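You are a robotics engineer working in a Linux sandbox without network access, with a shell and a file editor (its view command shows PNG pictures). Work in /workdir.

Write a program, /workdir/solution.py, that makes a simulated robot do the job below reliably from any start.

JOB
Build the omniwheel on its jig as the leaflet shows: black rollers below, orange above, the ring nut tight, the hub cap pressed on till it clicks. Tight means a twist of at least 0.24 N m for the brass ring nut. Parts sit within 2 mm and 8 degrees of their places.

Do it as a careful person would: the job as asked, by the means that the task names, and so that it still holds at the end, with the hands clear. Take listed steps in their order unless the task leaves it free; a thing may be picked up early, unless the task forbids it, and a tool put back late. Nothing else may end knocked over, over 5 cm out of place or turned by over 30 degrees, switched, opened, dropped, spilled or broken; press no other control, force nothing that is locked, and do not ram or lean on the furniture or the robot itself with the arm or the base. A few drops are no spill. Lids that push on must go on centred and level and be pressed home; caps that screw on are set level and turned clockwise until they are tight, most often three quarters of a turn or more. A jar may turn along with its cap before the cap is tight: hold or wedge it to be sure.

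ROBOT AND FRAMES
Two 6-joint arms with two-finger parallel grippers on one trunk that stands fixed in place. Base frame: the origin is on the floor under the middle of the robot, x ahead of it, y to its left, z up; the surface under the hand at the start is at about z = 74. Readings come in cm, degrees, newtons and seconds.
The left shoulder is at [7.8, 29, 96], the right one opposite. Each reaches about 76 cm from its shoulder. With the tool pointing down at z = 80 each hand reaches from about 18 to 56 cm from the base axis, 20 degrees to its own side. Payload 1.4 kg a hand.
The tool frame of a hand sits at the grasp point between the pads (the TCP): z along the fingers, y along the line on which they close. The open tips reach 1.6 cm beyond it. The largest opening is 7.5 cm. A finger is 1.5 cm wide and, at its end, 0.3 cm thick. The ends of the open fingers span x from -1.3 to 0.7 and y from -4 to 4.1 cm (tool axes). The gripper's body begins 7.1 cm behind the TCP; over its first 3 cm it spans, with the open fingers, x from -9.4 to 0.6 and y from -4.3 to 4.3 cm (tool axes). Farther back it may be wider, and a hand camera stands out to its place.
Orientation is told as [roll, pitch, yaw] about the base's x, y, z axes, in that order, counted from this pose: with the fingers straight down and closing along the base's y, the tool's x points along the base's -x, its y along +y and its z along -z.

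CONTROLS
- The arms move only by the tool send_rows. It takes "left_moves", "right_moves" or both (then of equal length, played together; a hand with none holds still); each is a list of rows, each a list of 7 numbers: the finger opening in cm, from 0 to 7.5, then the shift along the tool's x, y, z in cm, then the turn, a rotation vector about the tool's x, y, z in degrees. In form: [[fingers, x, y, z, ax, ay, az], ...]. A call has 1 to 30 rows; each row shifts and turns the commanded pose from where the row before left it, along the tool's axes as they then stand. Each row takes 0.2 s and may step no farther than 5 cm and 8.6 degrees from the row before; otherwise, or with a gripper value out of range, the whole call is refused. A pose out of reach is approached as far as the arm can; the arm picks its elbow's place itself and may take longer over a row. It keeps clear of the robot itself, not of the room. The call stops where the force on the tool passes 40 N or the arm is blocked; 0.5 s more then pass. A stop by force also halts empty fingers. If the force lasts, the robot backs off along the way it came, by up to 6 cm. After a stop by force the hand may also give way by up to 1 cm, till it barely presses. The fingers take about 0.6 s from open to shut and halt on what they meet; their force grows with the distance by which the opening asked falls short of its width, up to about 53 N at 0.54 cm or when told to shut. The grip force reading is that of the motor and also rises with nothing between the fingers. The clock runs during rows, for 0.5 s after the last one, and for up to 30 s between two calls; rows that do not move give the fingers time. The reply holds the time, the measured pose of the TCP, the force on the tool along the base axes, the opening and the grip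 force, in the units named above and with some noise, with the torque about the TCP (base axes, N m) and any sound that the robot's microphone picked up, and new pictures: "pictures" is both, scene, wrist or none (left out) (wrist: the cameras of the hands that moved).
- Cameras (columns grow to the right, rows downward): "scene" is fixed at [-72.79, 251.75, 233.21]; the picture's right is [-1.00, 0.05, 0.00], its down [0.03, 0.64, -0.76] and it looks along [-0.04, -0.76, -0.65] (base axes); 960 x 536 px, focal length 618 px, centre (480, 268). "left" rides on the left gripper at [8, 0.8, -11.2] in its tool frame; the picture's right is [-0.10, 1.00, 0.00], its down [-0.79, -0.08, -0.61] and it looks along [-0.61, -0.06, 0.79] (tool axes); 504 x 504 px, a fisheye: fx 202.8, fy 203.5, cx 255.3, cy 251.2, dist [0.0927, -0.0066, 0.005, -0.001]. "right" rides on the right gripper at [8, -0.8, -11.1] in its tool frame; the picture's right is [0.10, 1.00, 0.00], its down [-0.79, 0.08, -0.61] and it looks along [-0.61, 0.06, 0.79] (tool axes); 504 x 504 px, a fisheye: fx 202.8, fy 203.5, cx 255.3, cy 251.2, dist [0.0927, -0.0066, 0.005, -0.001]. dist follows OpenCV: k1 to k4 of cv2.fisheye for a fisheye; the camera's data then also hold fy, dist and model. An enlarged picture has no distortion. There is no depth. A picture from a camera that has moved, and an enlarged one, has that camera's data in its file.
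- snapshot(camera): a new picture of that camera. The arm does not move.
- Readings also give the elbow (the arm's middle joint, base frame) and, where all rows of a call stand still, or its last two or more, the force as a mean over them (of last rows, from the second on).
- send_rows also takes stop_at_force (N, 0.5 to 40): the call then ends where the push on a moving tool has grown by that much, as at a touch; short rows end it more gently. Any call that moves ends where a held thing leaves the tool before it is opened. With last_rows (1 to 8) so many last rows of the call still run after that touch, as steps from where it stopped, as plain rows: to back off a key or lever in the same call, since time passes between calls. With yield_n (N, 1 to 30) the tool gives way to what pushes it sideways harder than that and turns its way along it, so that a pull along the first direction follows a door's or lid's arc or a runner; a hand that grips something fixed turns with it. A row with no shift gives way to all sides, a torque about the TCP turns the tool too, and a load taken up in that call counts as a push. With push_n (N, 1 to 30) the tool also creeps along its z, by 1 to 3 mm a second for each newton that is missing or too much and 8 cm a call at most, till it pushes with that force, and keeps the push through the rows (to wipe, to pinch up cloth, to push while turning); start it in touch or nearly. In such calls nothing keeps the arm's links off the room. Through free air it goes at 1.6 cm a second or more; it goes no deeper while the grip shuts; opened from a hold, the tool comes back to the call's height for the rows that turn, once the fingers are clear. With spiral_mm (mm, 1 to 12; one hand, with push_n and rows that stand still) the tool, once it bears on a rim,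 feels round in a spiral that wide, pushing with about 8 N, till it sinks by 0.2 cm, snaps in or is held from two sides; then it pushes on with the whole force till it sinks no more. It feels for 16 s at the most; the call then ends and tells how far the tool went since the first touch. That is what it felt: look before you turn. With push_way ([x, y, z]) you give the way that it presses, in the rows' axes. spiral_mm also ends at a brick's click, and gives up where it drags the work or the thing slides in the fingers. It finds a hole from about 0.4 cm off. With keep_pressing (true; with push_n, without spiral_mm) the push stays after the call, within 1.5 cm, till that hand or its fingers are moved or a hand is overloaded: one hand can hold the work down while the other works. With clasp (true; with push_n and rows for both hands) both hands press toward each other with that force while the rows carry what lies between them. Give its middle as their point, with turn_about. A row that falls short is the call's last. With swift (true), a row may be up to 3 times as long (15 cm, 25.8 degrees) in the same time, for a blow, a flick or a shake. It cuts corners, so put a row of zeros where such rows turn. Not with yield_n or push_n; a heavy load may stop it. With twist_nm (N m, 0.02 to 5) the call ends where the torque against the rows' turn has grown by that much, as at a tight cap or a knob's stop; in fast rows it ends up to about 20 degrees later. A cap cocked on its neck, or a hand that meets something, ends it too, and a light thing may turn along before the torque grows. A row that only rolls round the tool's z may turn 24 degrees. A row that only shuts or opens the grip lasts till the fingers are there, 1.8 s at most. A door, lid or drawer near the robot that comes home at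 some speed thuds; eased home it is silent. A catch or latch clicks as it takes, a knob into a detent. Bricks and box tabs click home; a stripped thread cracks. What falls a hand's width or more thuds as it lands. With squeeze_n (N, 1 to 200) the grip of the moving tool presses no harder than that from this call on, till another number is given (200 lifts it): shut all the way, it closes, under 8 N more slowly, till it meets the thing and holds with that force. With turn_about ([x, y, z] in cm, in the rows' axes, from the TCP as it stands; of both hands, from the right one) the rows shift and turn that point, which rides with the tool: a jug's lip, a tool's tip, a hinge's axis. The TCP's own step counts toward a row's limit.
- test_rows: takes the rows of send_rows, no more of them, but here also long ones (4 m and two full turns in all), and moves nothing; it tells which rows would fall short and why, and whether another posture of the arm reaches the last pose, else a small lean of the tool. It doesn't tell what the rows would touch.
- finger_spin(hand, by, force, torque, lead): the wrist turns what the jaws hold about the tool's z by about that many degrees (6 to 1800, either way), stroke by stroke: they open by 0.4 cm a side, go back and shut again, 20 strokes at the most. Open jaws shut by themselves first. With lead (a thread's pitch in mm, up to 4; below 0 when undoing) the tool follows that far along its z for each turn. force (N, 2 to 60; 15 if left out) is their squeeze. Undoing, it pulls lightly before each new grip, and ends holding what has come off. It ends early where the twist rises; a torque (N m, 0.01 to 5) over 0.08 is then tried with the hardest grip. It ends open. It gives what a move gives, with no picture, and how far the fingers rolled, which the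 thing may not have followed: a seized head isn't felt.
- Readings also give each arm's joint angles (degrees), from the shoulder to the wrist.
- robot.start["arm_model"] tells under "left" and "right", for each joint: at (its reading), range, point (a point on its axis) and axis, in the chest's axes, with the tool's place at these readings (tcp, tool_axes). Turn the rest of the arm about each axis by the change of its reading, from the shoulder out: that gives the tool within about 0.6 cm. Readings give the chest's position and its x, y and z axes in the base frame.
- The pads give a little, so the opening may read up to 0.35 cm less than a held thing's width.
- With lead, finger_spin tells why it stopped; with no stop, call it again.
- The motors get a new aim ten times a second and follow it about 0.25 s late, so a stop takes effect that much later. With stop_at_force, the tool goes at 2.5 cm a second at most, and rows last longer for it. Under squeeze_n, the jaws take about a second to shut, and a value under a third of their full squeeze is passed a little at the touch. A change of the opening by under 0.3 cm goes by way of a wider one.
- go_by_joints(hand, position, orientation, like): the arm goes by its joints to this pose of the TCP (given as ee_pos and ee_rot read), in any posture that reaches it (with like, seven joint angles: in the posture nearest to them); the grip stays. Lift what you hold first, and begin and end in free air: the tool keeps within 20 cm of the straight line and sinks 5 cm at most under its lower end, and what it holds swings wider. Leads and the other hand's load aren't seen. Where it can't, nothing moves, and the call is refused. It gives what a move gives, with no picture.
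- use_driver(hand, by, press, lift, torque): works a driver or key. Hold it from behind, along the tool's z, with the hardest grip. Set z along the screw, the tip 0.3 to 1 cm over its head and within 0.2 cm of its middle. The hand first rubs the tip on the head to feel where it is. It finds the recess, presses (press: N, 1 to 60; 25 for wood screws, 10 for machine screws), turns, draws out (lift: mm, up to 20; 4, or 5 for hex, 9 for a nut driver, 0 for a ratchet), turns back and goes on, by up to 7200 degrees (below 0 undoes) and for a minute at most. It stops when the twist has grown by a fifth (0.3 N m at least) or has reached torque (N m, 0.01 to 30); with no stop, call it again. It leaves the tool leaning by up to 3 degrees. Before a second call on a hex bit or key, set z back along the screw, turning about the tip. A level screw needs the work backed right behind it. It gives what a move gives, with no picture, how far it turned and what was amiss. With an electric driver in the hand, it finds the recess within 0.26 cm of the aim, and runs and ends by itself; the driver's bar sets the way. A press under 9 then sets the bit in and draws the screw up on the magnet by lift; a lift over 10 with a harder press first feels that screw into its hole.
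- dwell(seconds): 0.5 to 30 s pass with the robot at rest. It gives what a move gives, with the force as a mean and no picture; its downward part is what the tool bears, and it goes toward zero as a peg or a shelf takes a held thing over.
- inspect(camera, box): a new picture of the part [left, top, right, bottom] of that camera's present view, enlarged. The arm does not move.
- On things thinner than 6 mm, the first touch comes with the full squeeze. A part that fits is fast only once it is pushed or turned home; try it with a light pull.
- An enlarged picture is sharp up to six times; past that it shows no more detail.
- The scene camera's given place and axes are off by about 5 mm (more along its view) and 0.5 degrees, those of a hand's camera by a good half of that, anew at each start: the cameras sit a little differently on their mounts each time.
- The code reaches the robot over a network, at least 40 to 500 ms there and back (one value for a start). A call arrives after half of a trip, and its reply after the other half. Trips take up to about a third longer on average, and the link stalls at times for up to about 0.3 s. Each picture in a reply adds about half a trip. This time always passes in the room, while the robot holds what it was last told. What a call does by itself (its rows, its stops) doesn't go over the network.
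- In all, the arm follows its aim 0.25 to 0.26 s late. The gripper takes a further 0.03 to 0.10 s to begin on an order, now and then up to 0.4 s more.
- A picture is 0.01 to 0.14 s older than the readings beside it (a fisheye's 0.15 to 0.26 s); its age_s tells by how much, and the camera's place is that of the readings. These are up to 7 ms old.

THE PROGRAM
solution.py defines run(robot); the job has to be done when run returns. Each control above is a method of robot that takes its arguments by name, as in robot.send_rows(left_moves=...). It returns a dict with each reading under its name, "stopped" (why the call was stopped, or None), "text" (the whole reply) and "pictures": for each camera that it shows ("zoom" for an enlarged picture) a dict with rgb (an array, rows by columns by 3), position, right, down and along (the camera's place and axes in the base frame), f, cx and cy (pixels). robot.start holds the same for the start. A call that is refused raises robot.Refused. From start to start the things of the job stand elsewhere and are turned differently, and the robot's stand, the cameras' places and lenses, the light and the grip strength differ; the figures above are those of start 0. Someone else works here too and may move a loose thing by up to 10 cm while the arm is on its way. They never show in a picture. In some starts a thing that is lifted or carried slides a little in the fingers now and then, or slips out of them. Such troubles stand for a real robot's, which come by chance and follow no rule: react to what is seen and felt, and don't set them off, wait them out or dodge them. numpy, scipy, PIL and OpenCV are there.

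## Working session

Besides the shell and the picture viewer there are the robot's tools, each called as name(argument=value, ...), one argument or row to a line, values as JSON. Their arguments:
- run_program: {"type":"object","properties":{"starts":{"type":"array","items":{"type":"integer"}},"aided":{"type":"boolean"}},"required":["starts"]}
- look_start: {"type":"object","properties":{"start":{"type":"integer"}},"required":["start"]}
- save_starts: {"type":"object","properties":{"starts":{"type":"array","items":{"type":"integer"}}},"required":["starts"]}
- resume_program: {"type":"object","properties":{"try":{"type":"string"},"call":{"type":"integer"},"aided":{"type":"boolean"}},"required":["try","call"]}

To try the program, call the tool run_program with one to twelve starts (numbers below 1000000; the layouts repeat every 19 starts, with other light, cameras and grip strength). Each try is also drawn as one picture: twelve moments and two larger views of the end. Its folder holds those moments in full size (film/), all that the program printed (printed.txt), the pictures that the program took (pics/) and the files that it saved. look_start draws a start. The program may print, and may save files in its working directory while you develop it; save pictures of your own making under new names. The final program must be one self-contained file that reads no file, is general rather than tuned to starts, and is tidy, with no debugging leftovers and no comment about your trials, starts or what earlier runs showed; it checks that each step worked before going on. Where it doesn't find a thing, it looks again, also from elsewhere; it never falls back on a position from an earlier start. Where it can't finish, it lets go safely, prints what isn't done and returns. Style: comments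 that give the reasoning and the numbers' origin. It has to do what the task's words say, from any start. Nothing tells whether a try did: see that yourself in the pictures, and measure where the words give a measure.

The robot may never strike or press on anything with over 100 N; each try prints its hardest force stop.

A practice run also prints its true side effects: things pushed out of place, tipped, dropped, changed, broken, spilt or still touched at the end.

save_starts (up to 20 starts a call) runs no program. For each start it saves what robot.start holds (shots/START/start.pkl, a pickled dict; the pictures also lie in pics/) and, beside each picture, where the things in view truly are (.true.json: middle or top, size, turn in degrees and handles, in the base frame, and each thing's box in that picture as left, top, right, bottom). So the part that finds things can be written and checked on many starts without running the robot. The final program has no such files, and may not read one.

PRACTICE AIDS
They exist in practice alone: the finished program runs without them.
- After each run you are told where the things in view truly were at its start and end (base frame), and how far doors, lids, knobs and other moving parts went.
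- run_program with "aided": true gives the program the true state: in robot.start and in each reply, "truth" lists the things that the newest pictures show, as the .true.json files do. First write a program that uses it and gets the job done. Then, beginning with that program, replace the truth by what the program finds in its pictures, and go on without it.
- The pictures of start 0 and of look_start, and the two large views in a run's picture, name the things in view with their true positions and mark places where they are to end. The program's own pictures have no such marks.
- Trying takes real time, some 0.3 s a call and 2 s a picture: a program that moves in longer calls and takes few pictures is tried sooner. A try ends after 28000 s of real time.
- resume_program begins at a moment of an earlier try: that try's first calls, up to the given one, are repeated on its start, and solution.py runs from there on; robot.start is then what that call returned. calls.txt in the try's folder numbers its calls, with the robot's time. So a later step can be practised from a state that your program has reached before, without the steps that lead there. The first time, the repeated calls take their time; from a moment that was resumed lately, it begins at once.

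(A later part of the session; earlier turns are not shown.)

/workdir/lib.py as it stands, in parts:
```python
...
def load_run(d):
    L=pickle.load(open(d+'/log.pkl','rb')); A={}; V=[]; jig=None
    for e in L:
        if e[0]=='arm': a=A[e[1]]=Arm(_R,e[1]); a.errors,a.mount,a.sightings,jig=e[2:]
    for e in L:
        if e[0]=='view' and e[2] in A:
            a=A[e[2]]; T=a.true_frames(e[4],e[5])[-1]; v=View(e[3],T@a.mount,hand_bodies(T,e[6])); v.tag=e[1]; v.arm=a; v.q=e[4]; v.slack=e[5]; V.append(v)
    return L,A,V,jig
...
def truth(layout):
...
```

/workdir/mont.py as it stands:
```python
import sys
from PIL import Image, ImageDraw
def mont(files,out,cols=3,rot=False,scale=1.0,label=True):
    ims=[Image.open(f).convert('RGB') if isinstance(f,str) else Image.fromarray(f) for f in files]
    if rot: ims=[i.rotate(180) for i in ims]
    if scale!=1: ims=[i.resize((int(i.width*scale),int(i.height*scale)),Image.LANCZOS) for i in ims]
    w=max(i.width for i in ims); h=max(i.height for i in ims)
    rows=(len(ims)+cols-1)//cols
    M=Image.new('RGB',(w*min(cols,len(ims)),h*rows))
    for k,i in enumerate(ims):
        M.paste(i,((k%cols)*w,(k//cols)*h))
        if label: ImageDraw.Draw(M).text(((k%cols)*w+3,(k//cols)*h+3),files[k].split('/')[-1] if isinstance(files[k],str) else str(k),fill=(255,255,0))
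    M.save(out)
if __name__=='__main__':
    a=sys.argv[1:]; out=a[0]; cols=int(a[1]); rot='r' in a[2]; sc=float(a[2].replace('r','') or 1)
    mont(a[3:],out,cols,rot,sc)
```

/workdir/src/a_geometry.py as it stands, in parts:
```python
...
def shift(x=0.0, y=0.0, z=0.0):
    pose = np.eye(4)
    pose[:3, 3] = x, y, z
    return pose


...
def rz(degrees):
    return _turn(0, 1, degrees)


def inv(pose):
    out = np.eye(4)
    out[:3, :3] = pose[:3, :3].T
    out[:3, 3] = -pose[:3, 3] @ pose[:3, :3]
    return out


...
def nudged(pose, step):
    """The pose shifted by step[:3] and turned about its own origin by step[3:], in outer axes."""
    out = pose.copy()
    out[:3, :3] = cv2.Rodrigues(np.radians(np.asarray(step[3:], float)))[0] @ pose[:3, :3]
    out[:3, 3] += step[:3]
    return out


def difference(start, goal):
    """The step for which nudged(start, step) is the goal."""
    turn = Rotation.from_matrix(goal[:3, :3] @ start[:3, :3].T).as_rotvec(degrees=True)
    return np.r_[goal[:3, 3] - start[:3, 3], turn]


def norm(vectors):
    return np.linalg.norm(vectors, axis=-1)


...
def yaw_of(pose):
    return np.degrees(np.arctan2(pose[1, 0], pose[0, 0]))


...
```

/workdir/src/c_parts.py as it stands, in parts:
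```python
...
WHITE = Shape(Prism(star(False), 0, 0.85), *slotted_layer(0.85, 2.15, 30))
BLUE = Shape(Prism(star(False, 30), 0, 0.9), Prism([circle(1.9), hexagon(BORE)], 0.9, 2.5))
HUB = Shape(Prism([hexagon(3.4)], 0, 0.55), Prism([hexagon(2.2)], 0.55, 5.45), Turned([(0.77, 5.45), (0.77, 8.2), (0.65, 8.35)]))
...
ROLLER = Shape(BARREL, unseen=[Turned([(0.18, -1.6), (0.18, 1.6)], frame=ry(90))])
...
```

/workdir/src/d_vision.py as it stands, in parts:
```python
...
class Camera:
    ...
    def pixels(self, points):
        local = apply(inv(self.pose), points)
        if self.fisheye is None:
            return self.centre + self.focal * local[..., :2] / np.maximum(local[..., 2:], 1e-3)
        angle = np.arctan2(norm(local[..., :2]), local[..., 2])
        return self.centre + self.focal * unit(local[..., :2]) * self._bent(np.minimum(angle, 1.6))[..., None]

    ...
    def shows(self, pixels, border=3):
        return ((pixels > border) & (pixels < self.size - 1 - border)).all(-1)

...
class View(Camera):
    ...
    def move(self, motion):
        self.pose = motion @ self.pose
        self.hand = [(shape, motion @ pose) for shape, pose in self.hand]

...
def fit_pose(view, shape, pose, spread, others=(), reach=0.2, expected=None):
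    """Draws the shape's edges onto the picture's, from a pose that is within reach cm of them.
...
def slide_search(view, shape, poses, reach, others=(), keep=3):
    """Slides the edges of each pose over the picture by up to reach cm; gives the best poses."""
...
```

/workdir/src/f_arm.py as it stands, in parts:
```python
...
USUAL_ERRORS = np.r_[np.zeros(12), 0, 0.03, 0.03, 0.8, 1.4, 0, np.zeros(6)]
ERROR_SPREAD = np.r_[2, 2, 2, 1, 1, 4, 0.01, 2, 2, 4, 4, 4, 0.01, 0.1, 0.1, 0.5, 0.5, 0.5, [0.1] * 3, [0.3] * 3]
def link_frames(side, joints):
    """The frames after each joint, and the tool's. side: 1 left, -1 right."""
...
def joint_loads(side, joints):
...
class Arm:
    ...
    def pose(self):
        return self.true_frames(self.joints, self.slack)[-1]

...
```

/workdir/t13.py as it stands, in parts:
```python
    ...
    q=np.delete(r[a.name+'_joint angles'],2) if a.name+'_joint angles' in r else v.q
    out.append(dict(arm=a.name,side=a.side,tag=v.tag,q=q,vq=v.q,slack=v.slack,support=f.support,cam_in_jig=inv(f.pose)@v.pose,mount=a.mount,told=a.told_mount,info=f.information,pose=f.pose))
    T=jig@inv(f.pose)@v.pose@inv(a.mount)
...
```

```bash
cd /workdir && cat > t14.py <<'EOF'
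from lib import *
from scipy.optimize import least_squares
def data(s):
    out,jig=pickle.load(open('runs/012_start%d/fits.pkl'%s,'rb'))
    D=[o for o in out if o['support']>.6 and o['q'][2]>44]
    for o in D:
        o['T']=o['cam_in_jig']@inv(o['mount']); o['F']=link_frames(o['side'],o['vq']); o['L']=joint_loads(o['side'],o['vq'])
    return D,jig
def model(kind,p,o):
    s=o['side']; q=o['vq']+[o['slack'],0,0,0,0,0]; R=link_frames(s,q)[-1]
    if kind=='old':
        b=shift(6,30*s,96); return nudged(b,p[:6])@inv(b)@link_frames(s,q+p[6:12]+p[12:18]*o['L'])[-1]@nudged(np.eye(4),p[18:24])
    if kind=='joints':
        return link_frames(s,q+p[6:12]+p[12:18]*o['L'])[-1]@nudged(np.eye(4),p[18:24])
    if kind=='scaled':
        T=link_frames(s,q+p[6:12]+p[12:18]*o['L'])[-1]; T[:3,3]=R[:3,3]+(T[:3,3]-R[:3,3])*(1+p[0]); return T@nudged(np.eye(4),p[18:24])
    if kind=='split':
        T=link_frames(s,q+p[6:12]+p[12:18]*o['L'])[-1]; T[:3,3]=link_frames(s,q+p[:6]+p[12:18]*o['L'])[-1][:3,3]; return T@nudged(np.eye(4),p[18:24])
SP={'old':ERROR_SPREAD,'joints':np.r_[[1]*6,[9]*6,ERROR_SPREAD[12:]],'scaled':np.r_[[1]*6,[9]*6,ERROR_SPREAD[12:]],'split':np.r_[[9]*12,ERROR_SPREAD[12:]]}
def fit(D,jig,kind,show=False):
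    def res(x,prior=True):
        J=nudged(jig,[x[0],x[1],x[3],0,0,x[2]]); r=[]
        for o in D:
            p=x[4:28] if o['side']>0 else x[28:]
            r.append(difference(J,model(kind,p,o)@inv(o['T'])))
        r=np.array(r)
        if not prior: return r
        return np.r_[(r/np.repeat([.07,.2],3)).ravel(),(x[4:28]-USUAL_ERRORS)/SP[kind],(x[28:]-USUAL_ERRORS)/SP[kind],x[3]/1]
    x=least_squares(res,np.r_[0,0,0,0,USUAL_ERRORS,USUAL_ERRORS],loss='soft_l1',f_scale=2,max_nfev=25).x
    r=res(x,False); sd=np.array([o['side'] for o in D])
    print(kind,'jig',jig[:3,3]+x[[0,1,3]],round(yaw_of(jig)+x[2],2),'mad',1.48*np.median(np.abs(r[sd>0]),0),1.48*np.median(np.abs(r[sd<0]),0))
    print('   L',x[4:28]);print('   R',x[28:])
    if show:
        for o,e in zip(D,r): print(o['arm'][0],o['tag'],o['q'],e)
if __name__=='__main__':
  for s in map(int,sys.argv[1:]):
    D,jig=data(s); print(s,len(D))
    for k in SP: fit(D,jig,k)
EOF
python t14.py 0 > my/b0.txt & python t14.py 30 23; wait; cat my/b0.txt
```

```text
30 50
old jig [49.81 11.38 73.77] 1.61 mad [0.1  0.07 0.14 0.33 0.35 0.09] [0.05 0.06 0.05 0.13 0.14 0.12]
   L [ 0.42  0.07  0.27  0.33 -1.26  1.51 -0.    0.97 -0.18 -2.34  0.07 -1.09  0.    0.05  0.08  0.31  1.22  0.06  0.07 -0.   -0.08 -0.06 -0.46  0.01]
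   R [-0.42 -0.07  0.63  0.48 -0.76  2.17  0.    1.5  -1.   -7.09  2.47  0.55 -0.    0.02  0.01  0.49  0.75 -0.13  0.15 -0.03  0.15 -0.08 -0.48  0.02]
joints jig [49.44 11.89 73.4 ] 2.39 mad [0.13 0.08 0.15 0.52 0.36 0.14] [0.07 0.05 0.06 0.17 0.21 0.14]
   L [ 0.    0.    0.    0.    0.    0.   -2.28 -0.62 -0.2  -2.43  0.45 -1.23 -0.    0.08  0.16  0.32  0.86  0.15  0.13 -0.07 -0.05 -0.16 -0.47  0.05]
   R [ 0.   -0.    0.   -0.    0.   -0.    2.92 -0.31 -0.55 -6.86  2.49  0.56 -0.    0.06  0.    0.36  0.03 -0.2   0.13 -0.03  0.   -0.08 -0.44  0.02]
scaled jig [49.43 11.88 73.39] 2.43 mad [0.12 0.08 0.15 0.49 0.38 0.15] [0.07 0.05 0.06 0.17 0.21 0.13]
   L [-0.09  0.   -0.   -0.   -0.   -0.   -2.45 -0.45 -0.03 -2.53  0.46 -1.37 -0.    0.08  0.12  0.35  0.81  0.12  0.11 -0.05 -0.08 -0.11 -0.45  0.03]
   R [-0.    0.   -0.   -0.   -0.   -0.    2.93 -0.31 -0.55 -6.85  2.48  0.54  0.    0.06  0.    0.37  0.07 -0.2   0.13 -0.03  0.   -0.09 -0.45  0.02]
split jig [49.37 11.89 73.4 ] 2.45 mad [0.12 0.06 0.17 0.44 0.39 0.18] [0.06 0.05 0.06 0.18 0.23 0.12]
   L [-2.61 -0.22 -0.17 -1.88 -1.   -1.84 -2.32 -0.94 -0.94 -0.95  0.71 -1.27  0.    0.06  0.1   0.31  0.84  0.11  0.05 -0.02 -0.07  0.02 -0.37  0.  ]
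   R [ 2.92 -0.3  -0.35 -6.77  2.18 -0.36  2.89 -2.5  -2.5  -2.5   2.51  0.51  0.    0.06 -0.03  0.37  0.09 -0.22  0.12 -0.   -0.02 -0.14 -0.45  0.  ]
23 50
old jig [47.09 -0.23 73.96] -0.18 mad [0.04 0.05 0.05 0.12 0.15 0.05] [0.09 0.09 0.05 0.13 0.15 0.08]
   L [-0.16  0.2   0.14 -0.11 -0.85 -0.37  0.    1.09  0.01  1.64  0.4   0.56 -0.    0.   -0.03  0.76  0.97 -0.02  0.09 -0.02  0.12 -0.14 -0.35  0.01]
   R [ 0.16 -0.2   0.03 -0.15 -1.04 -0.06 -0.    1.34 -0.4   3.43  0.02 -2.4   0.    0.01 -0.02  0.72  1.14  0.17 -0.   -0.    0.08 -0.15 -0.39 -0.01]
joints jig [46.98 -0.5  73.92] -0.55 mad [0.04 0.05 0.08 0.13 0.17 0.05] [0.09 0.09 0.12 0.19 0.27 0.09]
   L [-0.    0.   -0.   -0.    0.    0.    0.54 -0.26 -0.01  1.76  0.6   0.37 -0.    0.04  0.02  0.7   0.18 -0.12  0.07 -0.05  0.01 -0.09 -0.35  0.04]
   R [-0.   -0.    0.   -0.    0.   -0.   -0.63 -0.3  -0.37  3.33  0.4  -2.65 -0.    0.06  0.07  0.69  0.55  0.11 -0.    0.05 -0.   -0.21 -0.42 -0.04]
scaled jig [46.91 -0.43 73.8 ] -0.44 mad [0.06 0.05 0.11 0.15 0.16 0.06] [0.09 0.09 0.1  0.2  0.24 0.08]
   L [ 0.26 -0.    0.    0.    0.   -0.    0.47 -0.07  0.1   1.7   0.61  0.41  0.    0.03 -0.03  0.67  0.25 -0.15  0.02 -0.04  0.02 -0.09 -0.29  0.03]
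   R [ 0.12  0.    0.    0.   -0.   -0.   -0.45  0.06 -0.48  3.27  0.42 -2.56  0.    0.05  0.05  0.7   0.54  0.1  -0.03  0.07  0.01 -0.2  -0.39 -0.05]
split jig [46.88 -0.49 73.81] -0.64 mad [0.06 0.04 0.09 0.16 0.16 0.06] [0.1  0.08 0.1  0.22 0.21 0.1 ]
   L [ 0.56  0.22 -0.09  2.36  0.45  1.    0.76  0.58  0.58  0.58  0.7   0.47  0.    0.02 -0.03  0.72  0.26 -0.14  0.02 -0.   -0.01 -0.06 -0.27 -0.  ]
   R [-0.45 -0.01 -0.03  3.71  0.46 -2.5  -0.89  1.05  1.05  1.05  0.43 -2.85  0.    0.06 -0.01  0.73  0.48  0.08 -0.05 -0.   -0.03 -0.26 -0.41 -0.  ]
0 50
old jig [47.54  8.99 73.98] -1.53 mad [0.06 0.1  0.15 0.26 0.18 0.1 ] [0.03 0.06 0.05 0.17 0.12 0.06]
   L [-0.18  0.05  0.19  0.   -0.92 -1.51  0.    0.9  -0.36 -0.41 -0.07 -2.19 -0.    0.03  0.03  0.35  1.6  -0.09  0.04 -0.01  0.01 -0.03 -0.35  0.02]
   R [ 0.18 -0.05 -0.09  0.06 -1.11 -1.66 -0.    1.55 -0.42  4.7  -0.15 -1.72 -0.    0.01 -0.03  0.56  0.9  -0.04  0.1  -0.05  0.06 -0.3  -0.33  0.03]
joints jig [47.41  8.76 73.94] -1.85 mad [0.07 0.09 0.21 0.32 0.28 0.1 ] [0.05 0.08 0.12 0.28 0.3  0.13]
   L [ 0.   -0.   -0.   -0.    0.    0.    1.75 -0.57 -0.23 -0.27  0.01 -2.31  0.    0.06  0.06  0.21  0.85 -0.08  0.04 -0.05 -0.12 -0.07 -0.33  0.03]
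   R [ 0.   -0.    0.   -0.   -0.    0.   -1.98 -0.25 -0.54  4.53  0.23 -1.81  0.    0.08  0.07  0.63 -0.16 -0.05  0.12 -0.01  0.04 -0.27 -0.42  0.01]
scaled jig [47.24  8.91 74.03] -1.48 mad [0.07 0.06 0.17 0.23 0.33 0.1 ] [0.05 0.08 0.13 0.27 0.3  0.1 ]
   L [ 0.68  0.    0.   -0.   -0.   -0.    1.03 -1.07  0.4  -0.19 -0.02 -2.52 -0.    0.08  0.01  0.1   0.89 -0.1  -0.   -0.16 -0.18 -0.01 -0.34  0.15]
   R [ 0.02  0.   -0.   -0.   -0.   -0.   -1.72 -0.16 -0.76  4.74  0.25 -1.9  -0.    0.08  0.06  0.64 -0.24 -0.07  0.1  -0.02  0.   -0.3  -0.43  0.01]
split jig [47.3   8.72 73.89] -1.9 mad [0.06 0.09 0.17 0.35 0.24 0.12] [0.06 0.05 0.12 0.24 0.26 0.1 ]
   L [ 1.78 -0.03 -0.14  0.33 -0.45 -2.4   1.75 -0.17 -0.17 -0.16  0.13 -2.38  0.    0.04 -0.02  0.3   0.96 -0.12 -0.01 -0.01 -0.14  0.01 -0.28  0.  ]
   R [-1.79  0.09 -0.23  4.94  0.33 -2.68 -2.3   1.42  1.42  1.42  0.27 -2.06  0.    0.08 -0.03  0.73 -0.35 -0.06  0.08 -0.01 -0.08 -0.35 -0.42 -0.  ]
```

```bash
cd /workdir && cat > t15.py <<'EOF'
from t14 import *
import t14
s=int(sys.argv[1]); D,jig=data(s)
def fit2(D,kind):
    def res(x):
        J=nudged(jig,[x[0],x[1],x[3],0,0,x[2]]); r=np.array([difference(J,model(kind,x[4:28] if o['side']>0 else x[28:],o)@inv(o['T'])) for o in D])
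        return np.r_[(r/np.repeat([.07,.2],3)).ravel(),(x[4:28]-USUAL_ERRORS)/SP[kind],(x[28:]-USUAL_ERRORS)/SP[kind],x[3]/1]
    return least_squares(res,np.r_[0,0,0,0,USUAL_ERRORS,USUAL_ERRORS],loss='soft_l1',f_scale=2,max_nfev=25).x
x=fit2(D,'old'); J=nudged(jig,[x[0],x[1],x[3],0,0,x[2]])
out,_=pickle.load(open('runs/012_start%d/fits.pkl'%s,'rb'))
for o in out:
    o['T']=o['cam_in_jig']@inv(o['mount']); o['L']=joint_loads(o['side'],o['vq']); p=x[4:28] if o['side']>0 else x[28:]
    M=model('old',p,o); T=J@o['T']; h=rz(o['side']*o['q'][0])
    print(o['arm'][0],'%-11s'%o['tag'],round(o['support'],2),o['q'].round(0),(o['vq']-o['q']).round(1),difference(h@M,h@T),o['L'][1:5].round(2))
EOF
python t15.py 0 > my/c0.txt & python t15.py 30; wait; cat my/c0.txt
```

```text
l jig         0.75 [30. 25. 76. 56. 91.  5.] [0. 0. 0. 0. 0. 0.] [-0.18  0.21  0.19 -0.7  -0.35 -0.09] [ 9.    5.62  0.79 -0.01]
l r @14.5     0.71 [  19.   15.   91.   37.   65. -107.] [0. 0. 0. 0. 0. 0.] [ 0.11 -0.04 -0.06  0.06  0.32 -0.03] [8.05 5.98 1.13 0.17]
l r @18.3     0.77 [ 28.   4. 100.  74.  72. -80.] [0. 0. 0. 0. 0. 0.] [-0.11 -0.05  0.07  0.32  0.07  0.18] [5.63 5.1  0.26 0.14]
l r @22.2     0.76 [ 18.  10.  87.  55.  89. -39.] [0. 0. 0. 0. 0. 0.] [-0.17 -0.05  0.18  0.18 -0.12  0.02] [ 7.09  5.71  0.92 -0.02]
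l r @26.0     0.72 [ 13.  17. 105.  30.  68.   6.] [0. 0. 0. 0. 0. 0.] [-0.02  0.12  0.06 -0.19 -0.02 -0.14] [7.85 5.5  0.87 0.21]
l r @28.8     0.72 [ 19.  14. 108.  20.  78.   6.] [0. 0. 0. 0. 0. 0.] [ 0.14 -0.06 -0.05  0.07  0.33  0.02] [7.63 5.79 1.12 0.1 ]
l r @32.2     0.77 [ 16.  13.  82.  70. 102.   9.] [0. 0. 0. 0. 0. 0.] [-0.15  0.02  0.1  -0.03 -0.05  0.05] [ 7.14  5.33  0.56 -0.12]
l r @35.6     0.74 [16. 11. 82. 57. 72. 13.] [0. 0. 0. 0. 0. 0.] [-0.14 -0.03 -0.06  0.22 -0.22  0.12] [7.19 5.67 0.95 0.17]
l r @39.0     0.67 [ 22.  12. 120.   2.  73.  28.] [0. 0. 0. 0. 0. 0.] [-0.02  0.09  0.08 -0.27  0.06 -0.06] [7.26 5.58 1.24 0.14]
l r @43.0     0.73 [10. 11. 68. 61. 65. 32.] [0. 0. 0. 0. 0. 0.] [-0.18 -0.24 -0.16  0.3  -0.29 -0.04] [6.98 5.46 1.11 0.22]
l r @46.8     0.74 [37. 18. 91. 55. 96. 33.] [0. 0. 0. 0. 0. 0.] [-0.25  0.04  0.3  -0.65 -0.2  -0.31] [ 7.86  5.44  0.6  -0.03]
l r @50.2     0.71 [ 24.  14. 113.  11. 101.  34.] [0. 0. 0. 0. 0. 0.] [ 0.13 -0.01  0.05  0.05  0.6   0.18] [ 7.57  5.74  1.21 -0.07]
l r @53.7     0.78 [ 28.  10.  77.  72. 116.  48.] [0. 0. 0. 0. 0. 0.] [ 0.04 -0.47 -0.14  0.86  0.15  0.37] [ 6.62  5.32  0.74 -0.22]
l r @57.3     0.68 [  5.  16. 112.  24.  83.  49.] [0. 0. 0. 0. 0. 0.] [ 0.09 -0.04 -0.1  -0.02 -0.02 -0.14] [7.53 5.4  0.91 0.1 ]
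l r @61.3     0.78 [-19.   9. 118.  56.  71.  72.] [0. 0. 0. 0. 0. 0.] [-0.05  0.18 -0.13 -0.51 -0.07 -0.14] [5.93 4.66 0.14 0.24]
l r @64.8     0.84 [ 0. 33. 81. 73. 63. 83.] [0. 0. 0. 0. 0. 0.] [ 0.23 -0.14  0.56  0.5   0.6  -0.06] [9.12 4.83 0.03 0.32]
l r @68.5     0.71 [ 25.  37.  67.  65. 106.  91.] [0. 0. 0. 0. 0. 0.] [ 0.15  0.1   0.25 -0.91  0.59  0.06] [10.11  5.38  0.53 -0.13]
l r @71.9     0.8 [ 17.   8. 108.  62.  97.  92.] [0. 0. 0. 0. 0. 0.] [-0.12 -0.12 -0.13  0.57 -0.33  0.02] [ 6.17  5.05  0.28 -0.03]
l r @75.5     0.76 [ -9.  21. 103.  35.  67. 102.] [0. 0. 0. 0. 0. 0.] [-0.02  0.11 -0.09 -0.32 -0.19 -0.03] [8.16 5.39 0.78 0.26]
l e80 @85.0   0.76 [25. 33. 81. 47. 90. -0.] [0. 0. 0. 0. 0. 0.] [-0.14 -0.01 -0.    0.04 -0.8   0.05] [ 9.77  5.53  0.72 -0.  ]
l e65 @91.4   0.74 [25. 41. 65. 54. 90. -0.] [0. 0. 0. 0. 0. 0.] [ 0.22  0.04 -0.19 -0.21  0.17  0.01] [10.69  5.56  0.71 -0.  ]
l e55 @97.4   0.76 [25. 46. 55. 59. 90.  0.] [0. 0. 0. 0. 0. 0.] [ 0.22 -0.03 -0.22  0.06  0.19 -0.08] [11.16  5.54  0.71 -0.  ]
l e47 @103.5  0.77 [25. 50. 46. 64. 90. -0.] [0. 0. 0. 0. 0. 0.] [ 0.14  0.02 -0.25  0.09 -0.06 -0.  ] [11.5   5.49  0.71  0.  ]
l e40 @109.3  0.77 [25. 53. 40. 67. 90. -0.] [0. 0. 0. 0. 0. 0.] [ 0.09 -0.06 -0.21  0.26 -0.09  0.04] [11.74  5.44  0.71  0.  ]
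l e33 @115.1  0.77 [25. 57. 32. 71. 90. -0.] [0. 0. 0. 0. 0. 0.] [ 0.07 -0.09 -0.22  0.37  0.07  0.01] [11.96  5.36  0.71  0.  ]
l e26 @120.9  0.78 [25. 63. 21. 77. 90. -0.] [0. 0. 0. 0. 0. 0.] [ 0.07 -0.09 -0.3   0.37  0.15 -0.04] [12.19  5.19  0.69  0.  ]
l e40 @127.1  0.78 [25. 53. 39. 67. 90.  0.] [0. 0. 0. 0. 0. 0.] [ 0.1  -0.07 -0.25  0.31 -0.01  0.01] [11.71  5.45  0.74  0.  ]
l e55 @133.5  0.75 [25. 46. 55. 60. 90. -0.] [0. 0. 0. 0. 0. 0.] [ 0.2   0.05 -0.26 -0.08  0.19  0.01] [11.17  5.53  0.71 -0.  ]
l e70 @139.7  0.75 [25. 38. 71. 52. 90. -0.] [0. 0. 0. 0. 0. 0.] [-0.1   0.04  0.04  0.13 -0.5   0.07] [10.38  5.55  0.71  0.  ]
r jig         0.81 [29. 25. 76. 56. 91.  5.] [0. 0. 0. 0. 0. 0.] [-0.06  0.02 -0.04  0.11 -0.16 -0.01] [ 9.    5.61  0.78 -0.01]
r r @157.6    0.74 [  50.   25.   70.   53.   87. -103.] [0. 0. 0. 0. 0. 0.] [ 0.02  0.94  0.04 -1.79  0.03 -0.31] [ 9.09  5.82  1.07 -0.01]
r r @160.5    0.74 [ 43.  22.  82.  53.  75. -93.] [0. 0. 0. 0. 0. 0.] [-0.07  0.06 -0.11  0.06 -0.19  0.12] [8.65 5.66 0.81 0.11]
r r @164.1    0.75 [ 21.  15. 118.   8.  60. -64.] [0. 0. 0. 0. 0. 0.] [ 0.    0.18 -0.24  0.13 -0.36  0.  ] [7.46 5.45 1.13 0.21]
r r @167.9    0.75 [ 12.  34.  78.  46.  64. -24.] [0. 0. 0. 0. 0. 0.] [-0.02  0.17 -0.15  0.1  -0.17  0.03] [9.94 5.6  0.77 0.23]
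r r @171.8    0.76 [ 50.  19.  95.  31.  84. -15.] [0. 0. 0. 0. 0. 0.] [-0.06 -0.05  0.05  0.29  0.07  0.17] [8.43 5.85 1.05 0.04]
r r @175.8    0.73 [ 13.   7. 125.   9.  76.  -7.] [0. 0. 0. 0. 0. 0.] [ 0.06 -0.05 -0.13  0.07 -0.11  0.16] [6.42 5.47 1.12 0.11]
r r @180.0    0.8 [38. 23. 68. 55. 60. -6.] [0. 0. 0. 0. 0. 0.] [-0.01 -0.17  0.01  0.31 -0.08 -0.06] [8.75 5.68 1.   0.25]
r r @184.0    0.77 [16. 39. 72. 49. 69. -3.] [0. 0. 0. 0. 0. 0.] [-0.03 -0.    0.07 -0.08 -0.1  -0.08] [10.5   5.54  0.7   0.21]
r r @186.9    0.76 [ 13.  18. 106.  29.  67.   5.] [0. 0. 0. 0. 0. 0.] [ 0.05 -0.01  0.01 -0.01  0.01  0.1 ] [7.88 5.45 0.85 0.22]
r r @189.7    0.76 [ 20.  13. 108.  21.  79.   6.] [0. 0. 0. 0. 0. 0.] [ 0.06 -0.1   0.05  0.12  0.09  0.07] [7.54 5.81 1.13 0.1 ]
r r @192.8    0.74 [ 13.  19. 107.  28.  80.   7.] [0. 0. 0. 0. 0. 0.] [ 0.07 -0.05  0.03  0.02  0.06  0.11] [7.97 5.43 0.86 0.11]
r r @195.5    0.76 [ 10.  13. 106.  32.  73.  14.] [0. 0. 0. 0. 0. 0.] [ 0.04 -0.09  0.11 -0.05  0.21  0.06] [7.44 5.66 0.93 0.16]
r r @199.1    0.82 [22. 24. 67. 59. 60. 32.] [0. 0. 0. 0. 0. 0.] [-0.04  0.02 -0.04 -0.04 -0.15 -0.07] [8.74 5.59 0.92 0.28]
r r @202.8    0.72 [44. 23. 91. 31. 75. 36.] [0. 0. 0. 0. 0. 0.] [ 0.08  0.11  0.24 -0.01  0.53 -0.22] [8.9  5.86 1.06 0.15]
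r r @206.9    0.76 [12. 47. 68. 73. 66. 60.] [0. 0. 0. 0. 0. 0.] [ 0.02 -0.01  0.14 -0.12  0.12  0.  ] [10.52  4.8   0.01  0.28]
r r @210.2    0.79 [ 11.  18. 104.  51.  77.  61.] [0. 0. 0. 0. 0. 0.] [ 0.01  0.01 -0.   -0.02  0.03  0.05] [7.5  5.04 0.38 0.18]
r r @213.5    0.82 [16. 17. 80. 66. 73. 90.] [0. 0. 0. 0. 0. 0.] [-0.03  0.01 -0.03 -0.03 -0.07 -0.06] [7.74 5.47 0.68 0.22]
r r @217.1    0.84 [ 44.  18.  79.  40.  89. 102.] [0. 0. 0. 0. 0. 0.] [ 0.47  0.42  0.03 -0.52  0.68 -0.15] [8.5  6.05 1.26 0.04]
r e80 @226.8  0.78 [45. 34. 80. 47. 90.  0.] [0. 0. 0. 0. 0. 0.] [ 0.03 -0.1  -0.02  0.08  0.05 -0.04] [ 9.87  5.5   0.7  -0.  ]
r e65 @233.1  0.79 [45. 40. 65. 55. 90. -0.] [0. 0. 0. 0. 0. 0.] [ 0.02  0.01  0.01 -0.01 -0.02  0.04] [10.67  5.56  0.71  0.  ]
r e55 @239.2  0.8 [45. 46. 53. 60. 90. -0.] [0. 0. 0. 0. 0. 0.] [-0.05  0.05 -0.   -0.   -0.06  0.11] [11.22  5.52  0.7   0.  ]
r e47 @245.2  0.78 [45. 50. 46. 64. 90. -0.] [0. 0. 0. 0. 0. 0.] [-0.07  0.02 -0.04  0.06 -0.08  0.11] [11.49  5.49  0.71  0.  ]
r e40 @251.1  0.78 [45. 53. 39. 67. 90.  0.] [0. 0. 0. 0. 0. 0.] [-0.17  0.03 -0.06  0.09 -0.07  0.13] [11.76  5.43  0.7   0.  ]
r e33 @256.9  0.78 [45. 56. 35. 69. 90. -0.] [0. 0. 0. 0. 0. 0.] [-0.36  0.01 -0.2   0.03 -0.02  0.11] [11.9   5.39  0.7  -0.  ]
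r e26 @262.7  0.77 [45. 58. 27. 73. 90.  0.] [0. 0. 0. 0. 0. 0.] [-0.86 -0.02 -0.42  0.1  -0.05  0.11] [12.    5.3   0.76  0.  ]
r e40 @268.7  0.78 [45. 55. 38. 69. 90. -0.] [0. 0. 0. 0. 0. 0.] [-0.2  -0.05 -0.11  0.09 -0.01  0.03] [11.83  5.4   0.68 -0.  ]
r e55 @275.0  0.79 [45. 45. 54. 60. 90. -0.] [0. 0. 0. 0. 0. 0.] [ 0.02 -0.09 -0.05  0.03  0.02 -0.08] [11.14  5.55  0.73  0.  ]
r e70 @281.4  0.79 [45. 38. 70. 52. 90. -0.] [0. 0. 0. 0. 0. 0.] [ 0.02 -0.13 -0.01  0.03  0.05 -0.1 ] [10.43  5.56  0.71  0.  ]
l jig         0.74 [29. 25. 75. 56. 91.  5.] [0. 0. 0. 0. 0. 0.] [-0.21  0.26  0.15 -0.68 -0.43 -0.12] [ 8.99  5.61  0.78 -0.01]
l r @14.2     0.66 [  18.   15.   91.   36.   65. -107.] [0. 0. 0. 0. 0. 0.] [-0.34 -0.22  0.23  0.62 -0.51  0.04] [8.04 5.99 1.14 0.17]
l r @17.5     0.76 [ 28.   4. 100.  75.  72. -80.] [0. 0. 0. 0. 0. 0.] [-0.16 -0.07  0.03  0.33 -0.01  0.07] [5.63 5.1  0.26 0.14]
l r @21.1     0.77 [ 18.  11.  86.  56.  89. -39.] [0. 0. 0. 0. 0. 0.] [-0.15 -0.03  0.15  0.12 -0.13 -0.02] [ 7.13  5.69  0.91 -0.02]
l r @24.2     0.75 [ 19.   6.  93.  54. 110.   4.] [0. 0. 0. 0. 0. 0.] [-0.01  0.03  0.1   0.16  0.08  0.07] [ 6.45  5.67  0.86 -0.19]
l r @27.3     0.73 [ 13.  17. 106.  30.  67.   5.] [0. 0. 0. 0. 0. 0.] [-0.04  0.07  0.09 -0.13  0.09 -0.02] [7.8  5.5  0.86 0.22]
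l r @29.6     0.67 [ 19.  14. 108.  20.  78.   6.] [0. 0. 0. 0. 0. 0.] [ 0.2  -0.11 -0.18 -0.08  0.5  -0.09] [7.64 5.78 1.12 0.1 ]
l r @32.5     0.75 [ 17.  13.  82.  70. 102.   9.] [0. 0. 0. 0. 0. 0.] [-0.05  0.02  0.1   0.14  0.01  0.03] [ 7.14  5.33  0.56 -0.12]
l r @35.5     0.71 [16. 11. 81. 57. 72. 13.] [0. 0. 0. 0. 0. 0.] [-0.08 -0.08  0.02  0.24 -0.02  0.16] [7.19 5.67 0.96 0.17]
l r @38.6     0.77 [-5. 20. 84. 56. 82. 17.] [0. 0. 0. 0. 0. 0.] [-0.08  0.03  0.09  0.08 -0.19  0.13] [8.27 5.56 0.71 0.09]
l r @41.7     0.71 [-20.   6. 122.  57.  70.  20.] [0. 0. 0. 0. 0. 0.] [ 0.02  0.01  0.09  0.01 -0.   -0.07] [5.34 4.56 0.05 0.23]
l r @45.4     0.69 [ 23.  12. 114.  11. 100.  34.] [0. 0. 0. 0. 0. 0.] [ 0.08 -0.01 -0.12 -0.02  0.32  0.04] [ 7.44  5.77  1.22 -0.06]
l r @49.0     0.74 [-15.  16.  89.  70.  75.  40.] [0. 0. 0. 0. 0. 0.] [-0.01 -0.06  0.06  0.09 -0.03 -0.05] [7.36 5.17 0.32 0.19]
l r @51.9     0.67 [  5.  16. 113.  24.  81.  49.] [0. 0. 0. 0. 0. 0.] [ 0.01 -0.14 -0.28 -0.29 -0.18 -0.14] [7.53 5.35 0.89 0.11]
l r @55.2     0.77 [-19.   8. 118.  56.  72.  72.] [0. 0. 0. 0. 0. 0.] [ 0.01 -0.02 -0.06 -0.11  0.01 -0.05] [5.85 4.69 0.14 0.24]
l r @58.1     0.78 [ 0. 33. 81. 73. 63. 83.] [0. 0. 0. 0. 0. 0.] [ 0.37 -0.28  0.61  0.98  0.75  0.05] [9.1  4.83 0.03 0.32]
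l r @61.5     0.69 [ 25.  37.  66.  66. 107.  91.] [0. 0. 0. 0. 0. 0.] [ 0.24  0.16  0.22 -0.69  0.96  0.22] [10.15  5.37  0.52 -0.13]
l r @64.4     0.77 [ 16.   7. 109.  61.  97.  92.] [0. 0. 0. 0. 0. 0.] [-0.01  0.43 -0.02 -0.88  0.25 -0.23] [ 6.06  5.05  0.29 -0.03]
l r @67.5     0.74 [ -9.  21. 103.  34.  67. 102.] [0. 0. 0. 0. 0. 0.] [-0.06 -0.01 -0.1  -0.01 -0.07  0.1 ] [8.19 5.38 0.78 0.26]
l e80 @76.3   0.74 [26. 33. 80. 47. 90.  0.] [0. 0. 0. 0. 0. 0.] [-0.14 -0.04 -0.05  0.06 -0.67  0.02] [ 9.81  5.52  0.71 -0.  ]
l e65 @82.1   0.7 [26. 41. 65. 55. 90.  0.] [0. 0. 0. 0. 0. 0.] [ 0.17 -0.07 -0.18  0.23  0.06  0.03] [10.67  5.56  0.71 -0.  ]
l e55 @87.5   0.72 [26. 46. 55. 59. 90. -0.] [0. 0. 0. 0. 0. 0.] [ 0.2   0.05 -0.38 -0.21  0.03 -0.13] [11.17  5.53  0.7  -0.  ]
l e47 @92.9   0.71 [26. 50. 46. 64. 90.  0.] [0. 0. 0. 0. 0. 0.] [ 0.11  0.06 -0.37 -0.21 -0.19  0.03] [11.5   5.49  0.71 -0.  ]
l e40 @98.1   0.73 [26. 53. 40. 67. 90. -0.] [0. 0. 0. 0. 0. 0.] [ 0.11 -0.04 -0.34  0.15 -0.19  0.08] [11.73  5.43  0.71  0.  ]
l e33 @103.3  0.72 [26. 57. 33. 70. 90. -0.] [0. 0. 0. 0. 0. 0.] [ 0.17 -0.08 -0.34  0.17  0.01 -0.11] [11.94  5.36  0.7   0.  ]
l e26 @108.5  0.72 [26. 59. 26. 74. 90. -0.] [0. 0. 0. 0. 0. 0.] [ 0.2  -0.13 -0.37  0.24  0.07 -0.15] [12.05  5.27  0.72 -0.  ]
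l e40 @113.9  0.72 [26. 53. 40. 67. 90.  0.] [0. 0. 0. 0. 0. 0.] [ 0.12 -0.07 -0.38  0.19 -0.15  0.08] [11.72  5.43  0.71  0.  ]
l e55 @119.3  0.71 [26. 46. 55. 60. 90.  0.] [0. 0. 0. 0. 0. 0.] [ 0.18  0.02 -0.38 -0.25  0.02 -0.12] [11.15  5.53  0.71 -0.  ]
l e70 @124.9  0.7 [26. 38. 69. 53. 90.  0.] [0. 0. 0. 0. 0. 0.] [-0.11 -0.1   0.02  0.31 -0.45  0.03] [10.42  5.55  0.7  -0.  ]
r jig         0.76 [30. 26. 75. 56. 92.  5.] [0. 0. 0. 0. 0. 0.] [-0.06 -0.02  0.02  0.07 -0.16 -0.04] [ 9.04  5.6   0.77 -0.01]
r r @141.1    0.68 [  50.   25.   70.   52.   87. -103.] [0. 0. 0. 0. 0. 0.] [ 0.13  0.72  0.26 -1.61  0.37 -0.18] [ 9.15  5.82  1.06 -0.01]
r r @143.6    0.63 [ 43.  22.  82.  53.  74. -93.] [0. 0. 0. 0. 0. 0.] [-0.15  0.09 -0.15 -0.08 -0.45 -0.24] [8.64 5.68 0.83 0.11]
r r @146.7    0.65 [ 21.  14. 118.   9.  60. -65.] [0. 0. 0. 0. 0. 0.] [ 0.04  0.01 -0.09  0.16 -0.05  0.04] [7.41 5.45 1.11 0.21]
r r @150.0    0.64 [ 12.  34.  78.  45.  65. -24.] [0. 0. 0. 0. 0. 0.] [ 0.02  0.07 -0.06  0.17 -0.17 -0.11] [9.96 5.61 0.78 0.23]
r r @152.8    0.67 [ 13.   8. 124.  11.  76.  -6.] [0. 0. 0. 0. 0. 0.] [ 0.02 -0.07 -0.07  0.12 -0.11  0.08] [6.52 5.47 1.1  0.11]
r r @156.5    0.73 [38. 23. 68. 54. 61. -6.] [0. 0. 0. 0. 0. 0.] [ 0.    0.01  0.03  0.07 -0.02 -0.03] [8.73 5.69 1.01 0.25]
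r r @160.0    0.65 [16. 39. 72. 49. 68. -3.] [0. 0. 0. 0. 0. 0.] [ 0.04 -0.01 -0.1   0.17 -0.12 -0.14] [10.51  5.52  0.7   0.21]
r r @162.5    0.68 [ 13.  19. 105.  30.  68.   6.] [0. 0. 0. 0. 0. 0.] [-0.03 -0.   -0.01 -0.01 -0.03 -0.03] [7.96 5.46 0.84 0.22]
r r @164.8    0.67 [ 19.  13. 108.  21.  79.   6.] [0. 0. 0. 0. 0. 0.] [-0.   -0.   -0.    0.02 -0.    0.04] [7.52 5.81 1.12 0.1 ]
r r @167.2    0.68 [ 14.  18. 107.  27.  79.   6.] [0. 0. 0. 0. 0. 0.] [-0.02 -0.06  0.04  0.02 -0.01 -0.03] [7.92 5.44 0.88 0.11]
r r @169.7    0.68 [ -2.  16. 113.  32.  68.  13.] [0. 0. 0. 0. 0. 0.] [-0.05 -0.13  0.14 -0.14  0.14 -0.12] [7.27 5.13 0.67 0.23]
r r @172.2    0.68 [  9.  12. 107.  32.  72.  14.] [0. 0. 0. 0. 0. 0.] [-0.02  0.01  0.03 -0.04  0.09  0.01] [7.29 5.65 0.92 0.17]
r r @175.4    0.77 [22. 24. 67. 58. 62. 32.] [0. 0. 0. 0. 0. 0.] [ 0.04  0.03  0.03 -0.12 -0.01 -0.02] [8.77 5.61 0.94 0.27]
r r @178.5    0.66 [44. 24. 91. 31. 75. 36.] [0. 0. 0. 0. 0. 0.] [-0.08 -0.09 -0.05  0.15 -0.04  0.24] [9.01 5.82 1.03 0.15]
r r @182.2    0.71 [12. 46. 67. 74. 65. 59.] [0. 0. 0. 0. 0. 0.] [ 0.21  0.05 -0.15  0.12 -0.2  -0.07] [10.52  4.84  0.03  0.29]
r r @184.9    0.74 [ 11.  19. 103.  51.  77.  60.] [0. 0. 0. 0. 0. 0.] [ 0.03  0.07 -0.02 -0.05  0.23  0.03] [7.58 5.04 0.38 0.17]
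r r @187.9    0.75 [38. 36. 79. 63. 88. 85.] [0. 0. 0. 0. 0. 0.] [ 0.07  0.02  0.32 -0.01  0.59  0.05] [9.7  5.03 0.26 0.07]
r r @191.0    0.74 [16. 17. 80. 67. 73. 90.] [0. 0. 0. 0. 0. 0.] [ 0.06  0.05 -0.02 -0.12  0.11  0.02] [7.71 5.44 0.66 0.22]
r e80 @199.8  0.71 [44. 33. 79. 47. 90. -0.] [0. 0. 0. 0. 0. 0.] [-0.04 -0.03  0.03  0.1   0.05  0.01] [ 9.85  5.53  0.71 -0.  ]
r e65 @205.6  0.68 [44. 41. 64. 55. 90. -0.] [0. 0. 0. 0. 0. 0.] [-0.05 -0.08  0.02  0.    0.05  0.01] [10.72  5.55  0.71 -0.  ]
r e55 @210.9  0.68 [44. 46. 55. 59. 90.  0.] [0. 0. 0. 0. 0. 0.] [ 0.   -0.02 -0.   -0.02  0.05  0.11] [11.15  5.54  0.71 -0.  ]
r e47 @216.3  0.68 [44. 49. 48. 63. 90.  0.] [0. 0. 0. 0. 0. 0.] [-0.04 -0.03 -0.02 -0.09  0.08  0.03] [11.44  5.5   0.71 -0.  ]
r e40 @221.5  0.69 [44. 54. 38. 68. 90. -0.] [0. 0. 0. 0. 0. 0.] [-0.14 -0.02 -0.09 -0.13  0.06 -0.01] [11.77  5.41  0.7  -0.  ]
r e33 @226.7  0.69 [44. 56. 33. 71. 90. -0.] [0. 0. 0. 0. 0. 0.] [-0.3  -0.02 -0.1  -0.16  0.05 -0.05] [11.91  5.36  0.71  0.  ]
r e26 @232.1  0.69 [44. 61. 24. 74. 90. -0.] [0. 0. 0. 0. 0. 0.] [-1.    0.07 -0.53 -0.15 -0.01  0.01] [12.12  5.26  0.75 -0.  ]
r e40 @237.7  0.69 [44. 52. 40. 67. 90.  0.] [0. 0. 0. 0. 0. 0.] [-0.11  0.05 -0.1  -0.07  0.14  0.1 ] [11.65  5.43  0.72 -0.  ]
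r e55 @243.3  0.68 [44. 45. 55. 60. 90.  0.] [0. 0. 0. 0. 0. 0.] [-0.    0.07  0.01  0.01  0.06  0.2 ] [11.12  5.54  0.72  0.  ]
r e70 @249.1  0.68 [44. 38. 70. 52. 90. -0.] [0. 0. 0. 0. 0. 0.] [-0.01  0.06 -0.03  0.1   0.08  0.16] [10.42  5.55  0.71 -0.  ]
```

```bash
cd /workdir && python - <<'EOF'
from lib import *
for l in range(19):
    T=truth(l); far=sorted([(round(min(np.hypot(c[0]-6,c[1]-30),np.hypot(c[0]-6,c[1]+30)),1),n.split()[0][:4]+n.split()[-1][:3],int(c[0]),int(c[1])) for n,c,y in T],reverse=True)
    print(l,len(T),' '.join('%s:%s(%d,%d)'%f for f in far[:6]))
EOF
```

```text
0 17 70.0:oranrol(70,-1) 68.6:greydis(74,32) 61.2:bluedis(60,-1) 58.6:wheehub(60,8) 54.8:blacrol(58,15) 54.6:whitdis(60,24)
1 17 65.1:oranrol(70,-20) 63.7:whitdis(62,0) 62.7:wheehub(68,-32) 62.1:blacrol(65,11) 61.4:oranrol(65,-44) 57.0:bluedis(61,-18)
2 16 67.6:blacrol(67,-1) 67.2:greydis(72,36) 58.9:blacrol(59,4) 57.6:oranrol(57,-3) 56.3:whitdis(61,18) 51.6:wheehub(57,32)
3 18 65.7:oranrol(66,-3) 64.6:oranrol(67,9) 64.1:greydis(69,39) 63.4:blacrol(63,2) 60.5:redcap(66,-21) 58.1:oranrol(57,3)
4 21 86.1:leaflea(87,1) 63.9:greydis(69,31) 63.6:bluedis(64,-4) 58.9:whitdis(62,14) 58.8:wheehub(63,-18) 56.4:blacrol(56,4)
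5 18 67.6:blacrol(73,32) 62.7:oranrol(63,5) 62.6:bluedis(62,-2) 62.0:oranrol(67,-21) 56.2:greydis(60,43) 55.7:wheehub(60,-17)
6 16 67.8:blacrol(69,-6) 62.7:whitdis(64,6) 62.3:greydis(67,21) 55.6:oranrol(61,-29) 55.5:bluedis(59,-14) 53.4:blacrol(52,-3)
7 18 68.8:greydis(74,28) 63.8:blacrol(63,1) 63.4:bluedis(65,-9) 62.6:blacrol(63,5) 58.6:redcap(57,1) 57.1:whitdis(61,16)
8 20 83.4:leaflea(87,10) 75.7:notenot(81,-40) 64.4:bluedis(64,-2) 63.7:whitdis(67,13) 61.7:greydis(67,36) 55.4:wheehub(57,8)
9 17 69.3:oranrol(74,-17) 67.9:blacrol(69,5) 65.8:oranrol(70,17) 62.5:blacrol(68,26) 60.7:greydis(66,34) 60.0:bluedis(59,2)
10 16 67.6:bluedis(66,0) 65.7:blacrol(71,21) 65.6:blacrol(71,33) 58.9:blacrol(59,5) 57.6:oranrol(60,10) 55.7:oranrol(58,-11)
11 16 68.3:oranrol(68,-3) 66.7:blacrol(70,11) 62.2:blacrol(64,9) 58.9:bluedis(58,-3) 58.8:greydis(64,34) 56.7:oranrol(60,-12)
12 16 70.3:bluedis(71,-4) 67.0:blacrol(69,7) 65.3:greydis(71,33) 62.8:whitdis(67,16) 60.3:oranrol(65,-20) 59.9:blacrol(59,-3)
13 16 74.6:blacrol(80,30) 71.0:oranrol(70,0) 67.2:oranrol(69,7) 60.6:bluedis(60,-3) 56.3:greydis(61,38) 55.3:whitdis(59,16)
14 16 63.7:bluedis(63,-1) 61.4:whitdis(65,14) 59.8:greydis(65,39) 57.0:wheehub(62,-23) 54.6:oranrol(53,2) 54.3:oranrol(57,-12)
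15 16 68.5:blacrol(68,-2) 60.9:whitdis(65,18) 60.1:greydis(65,34) 56.2:bluedis(59,-12) 56.0:oranrol(57,7) 54.0:oranrol(59,-23)
16 16 66.0:oranrol(65,1) 62.5:bluedis(65,-10) 61.6:whitdis(65,12) 56.5:greydis(62,27) 54.3:oranrol(57,-12) 53.3:blacrol(55,9)
17 16 66.0:greydis(71,34) 63.2:bluedis(62,-1) 60.1:whitdis(63,11) 57.2:blacrol(62,21) 55.9:blacrol(61,29) 51.9:oranrol(53,-8)
18 16 66.6:greydis(72,29) 65.6:oranrol(70,-16) 63.4:whitdis(67,13) 62.6:bluedis(64,-8) 61.1:oranrol(67,-31) 57.6:blacrol(56,2)
```

look_start(
  start=30,
)

```text
clock: 0.0
left_ee_pos: [32.97, 21.57, 96.35]
left_ee_rot: [-0.1, 0.5, 0.0]
left_wrist_force: [0.6, 0.1, -0.4]
left_ft_torque: [0.0, 0.02, -0.02]
left_finger_gap: 7.53
left_gripper_force: 0.1
left_joint angles: [14.9, 12.0, 0.0, 95.0, 73.4, 89.8, 15.0]
left_elbow: [12.98, 28.39, 121.86]
right_ee_pos: [28.45, -43.14, 96.41]
right_ee_rot: [-1.2, -0.2, -0.2]
right_wrist_force: [0.6, 0.6, -0.1]
right_ft_torque: [-0.02, -0.02, 0.0]
right_finger_gap: 7.51
right_gripper_force: 0.0
right_joint angles: [-25.6, 5.3, 0.0, 102.6, 71.4, 91.0, -25.4]
right_elbow: [9.78, -31.88, 122.31]
chest position: [0.01, -0.01, 96.0]
chest axes: [[1.0, 0.0, 0.0], [0.0, 1.0, 0.0], [0.0, 0.0, 1.0]]
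pictures: runs/013_start30/pics/000_scene.png, runs/013_start30/pics/000_right.png, runs/013_start30/pics/000_left.png
```

View /workdir/runs/013_start30/pics/000_left.png

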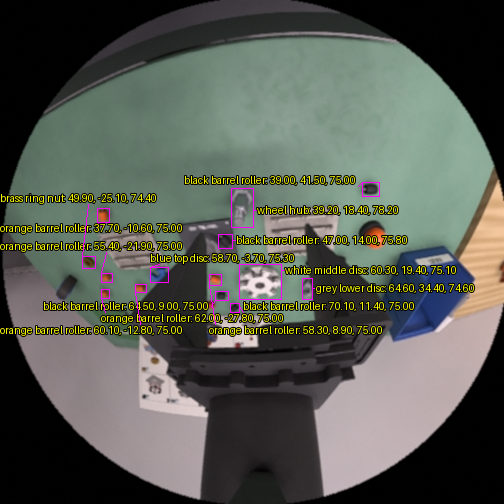

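```bash
cd /workdir && cat > t16.py <<'EOF'
from lib import *
s=int(sys.argv[1]); d='runs/012_start%d'%s
L,A,V,jig=load_run(d); out,_=pickle.load(open(d+'/fits.pkl','rb'))
V={(v.arm.name,v.tag):v for v in V}
TR=[t for t in truth(s%19) if t[0] in('white middle disc','blue top disc','wheel hub','orange barrel roller') and norm(t[1][:2]-jig[:2,3])<20]
SH={'white middle disc':WHITE,'blue top disc':BLUE,'wheel hub':HUB,'orange barrel roller':ROLLER}
res={}
for o in out[::2]:
    if o['support']<.6: continue
    v=V[(o['arm'],o['tag'])]; v.move(jig@o['cam_in_jig']@inv(v.pose))
    for k,(n,c,y) in enumerate(TR):
        sh=SH[n]; P=shift(c[0],c[1],c[2] if sh is ROLLER else 74)@rz(y)
        if not v.shows(v.pixels(c),40) or len(res.get(k,[]))>5: continue
        Q=slide_search(v,sh,[P@rz(a) for a in ((0,90) if sh is ROLLER else (0,30))],2)
        if not Q: continue
        f=max([fit_pose(v,sh,p,[1,1,.01,.01,.01,5]) for p in Q],key=lambda f:f.support)
        if f.support>.5: res.setdefault(k,[]).append(f.pose[:2,3])
a=np.array([np.median(r,0) for r in res.values()]); b=np.array([TR[k][1][:2] for k in res])
for k,x,y in zip(res,a,b): print(TR[k][0],len(res[k]),y,y-x)
da,db=a-a.mean(0),b-b.mean(0); th=np.degrees(np.arctan2((da[:,0]*db[:,1]-da[:,1]*db[:,0]).sum(),(da*db).sum()))
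M=shift(*b.mean(0))@rz(th)@shift(*-a.mean(0)); J=M@jig; print(s,'jig',J[:3,3],yaw_of(J)); np.save(d+'/jig.npy',J)
EOF
python t16.py 0 & python t16.py 30; wait; python t16.py 23
```

```text
orange barrel roller 6 [38.8 10.9] [0.93 0.31]
blue top disc 4 [60.  -1.3] [ 0.49 -0.46]
wheel hub 3 [60.4  8.2] [ 0.79 -0.55]
white middle disc 1 [60.3 24.7] [ 1.45 -0.58]
0 jig [47.98 10.02 74.  ] -0.05247471195687866
white middle disc 2 [60.3 19.3] [ 1.43 -1.06]
blue top disc 5 [58.7 -3.7] [ 1.03 -0.9 ]
wheel hub 6 [39.2 18.3] [ 1.49 -0.66]
orange barrel roller 6 [58.3  8.9] [ 1.33 -0.94]
30 jig [47.98  9.97 74.  ] 0.15125214920401273
orange barrel roller 6 [44.7 -3.3] [-0.    0.95]
orange barrel roller 6 [39.9 -8.8] [0.15 0.87]
blue top disc 6 [64.3 -4.7] [-0.06  1.13]
orange barrel roller 1 [33.  -4.4] [0.11 0.79]
23 jig [48.02  0.03 74.  ] 0.06692514793224842
```

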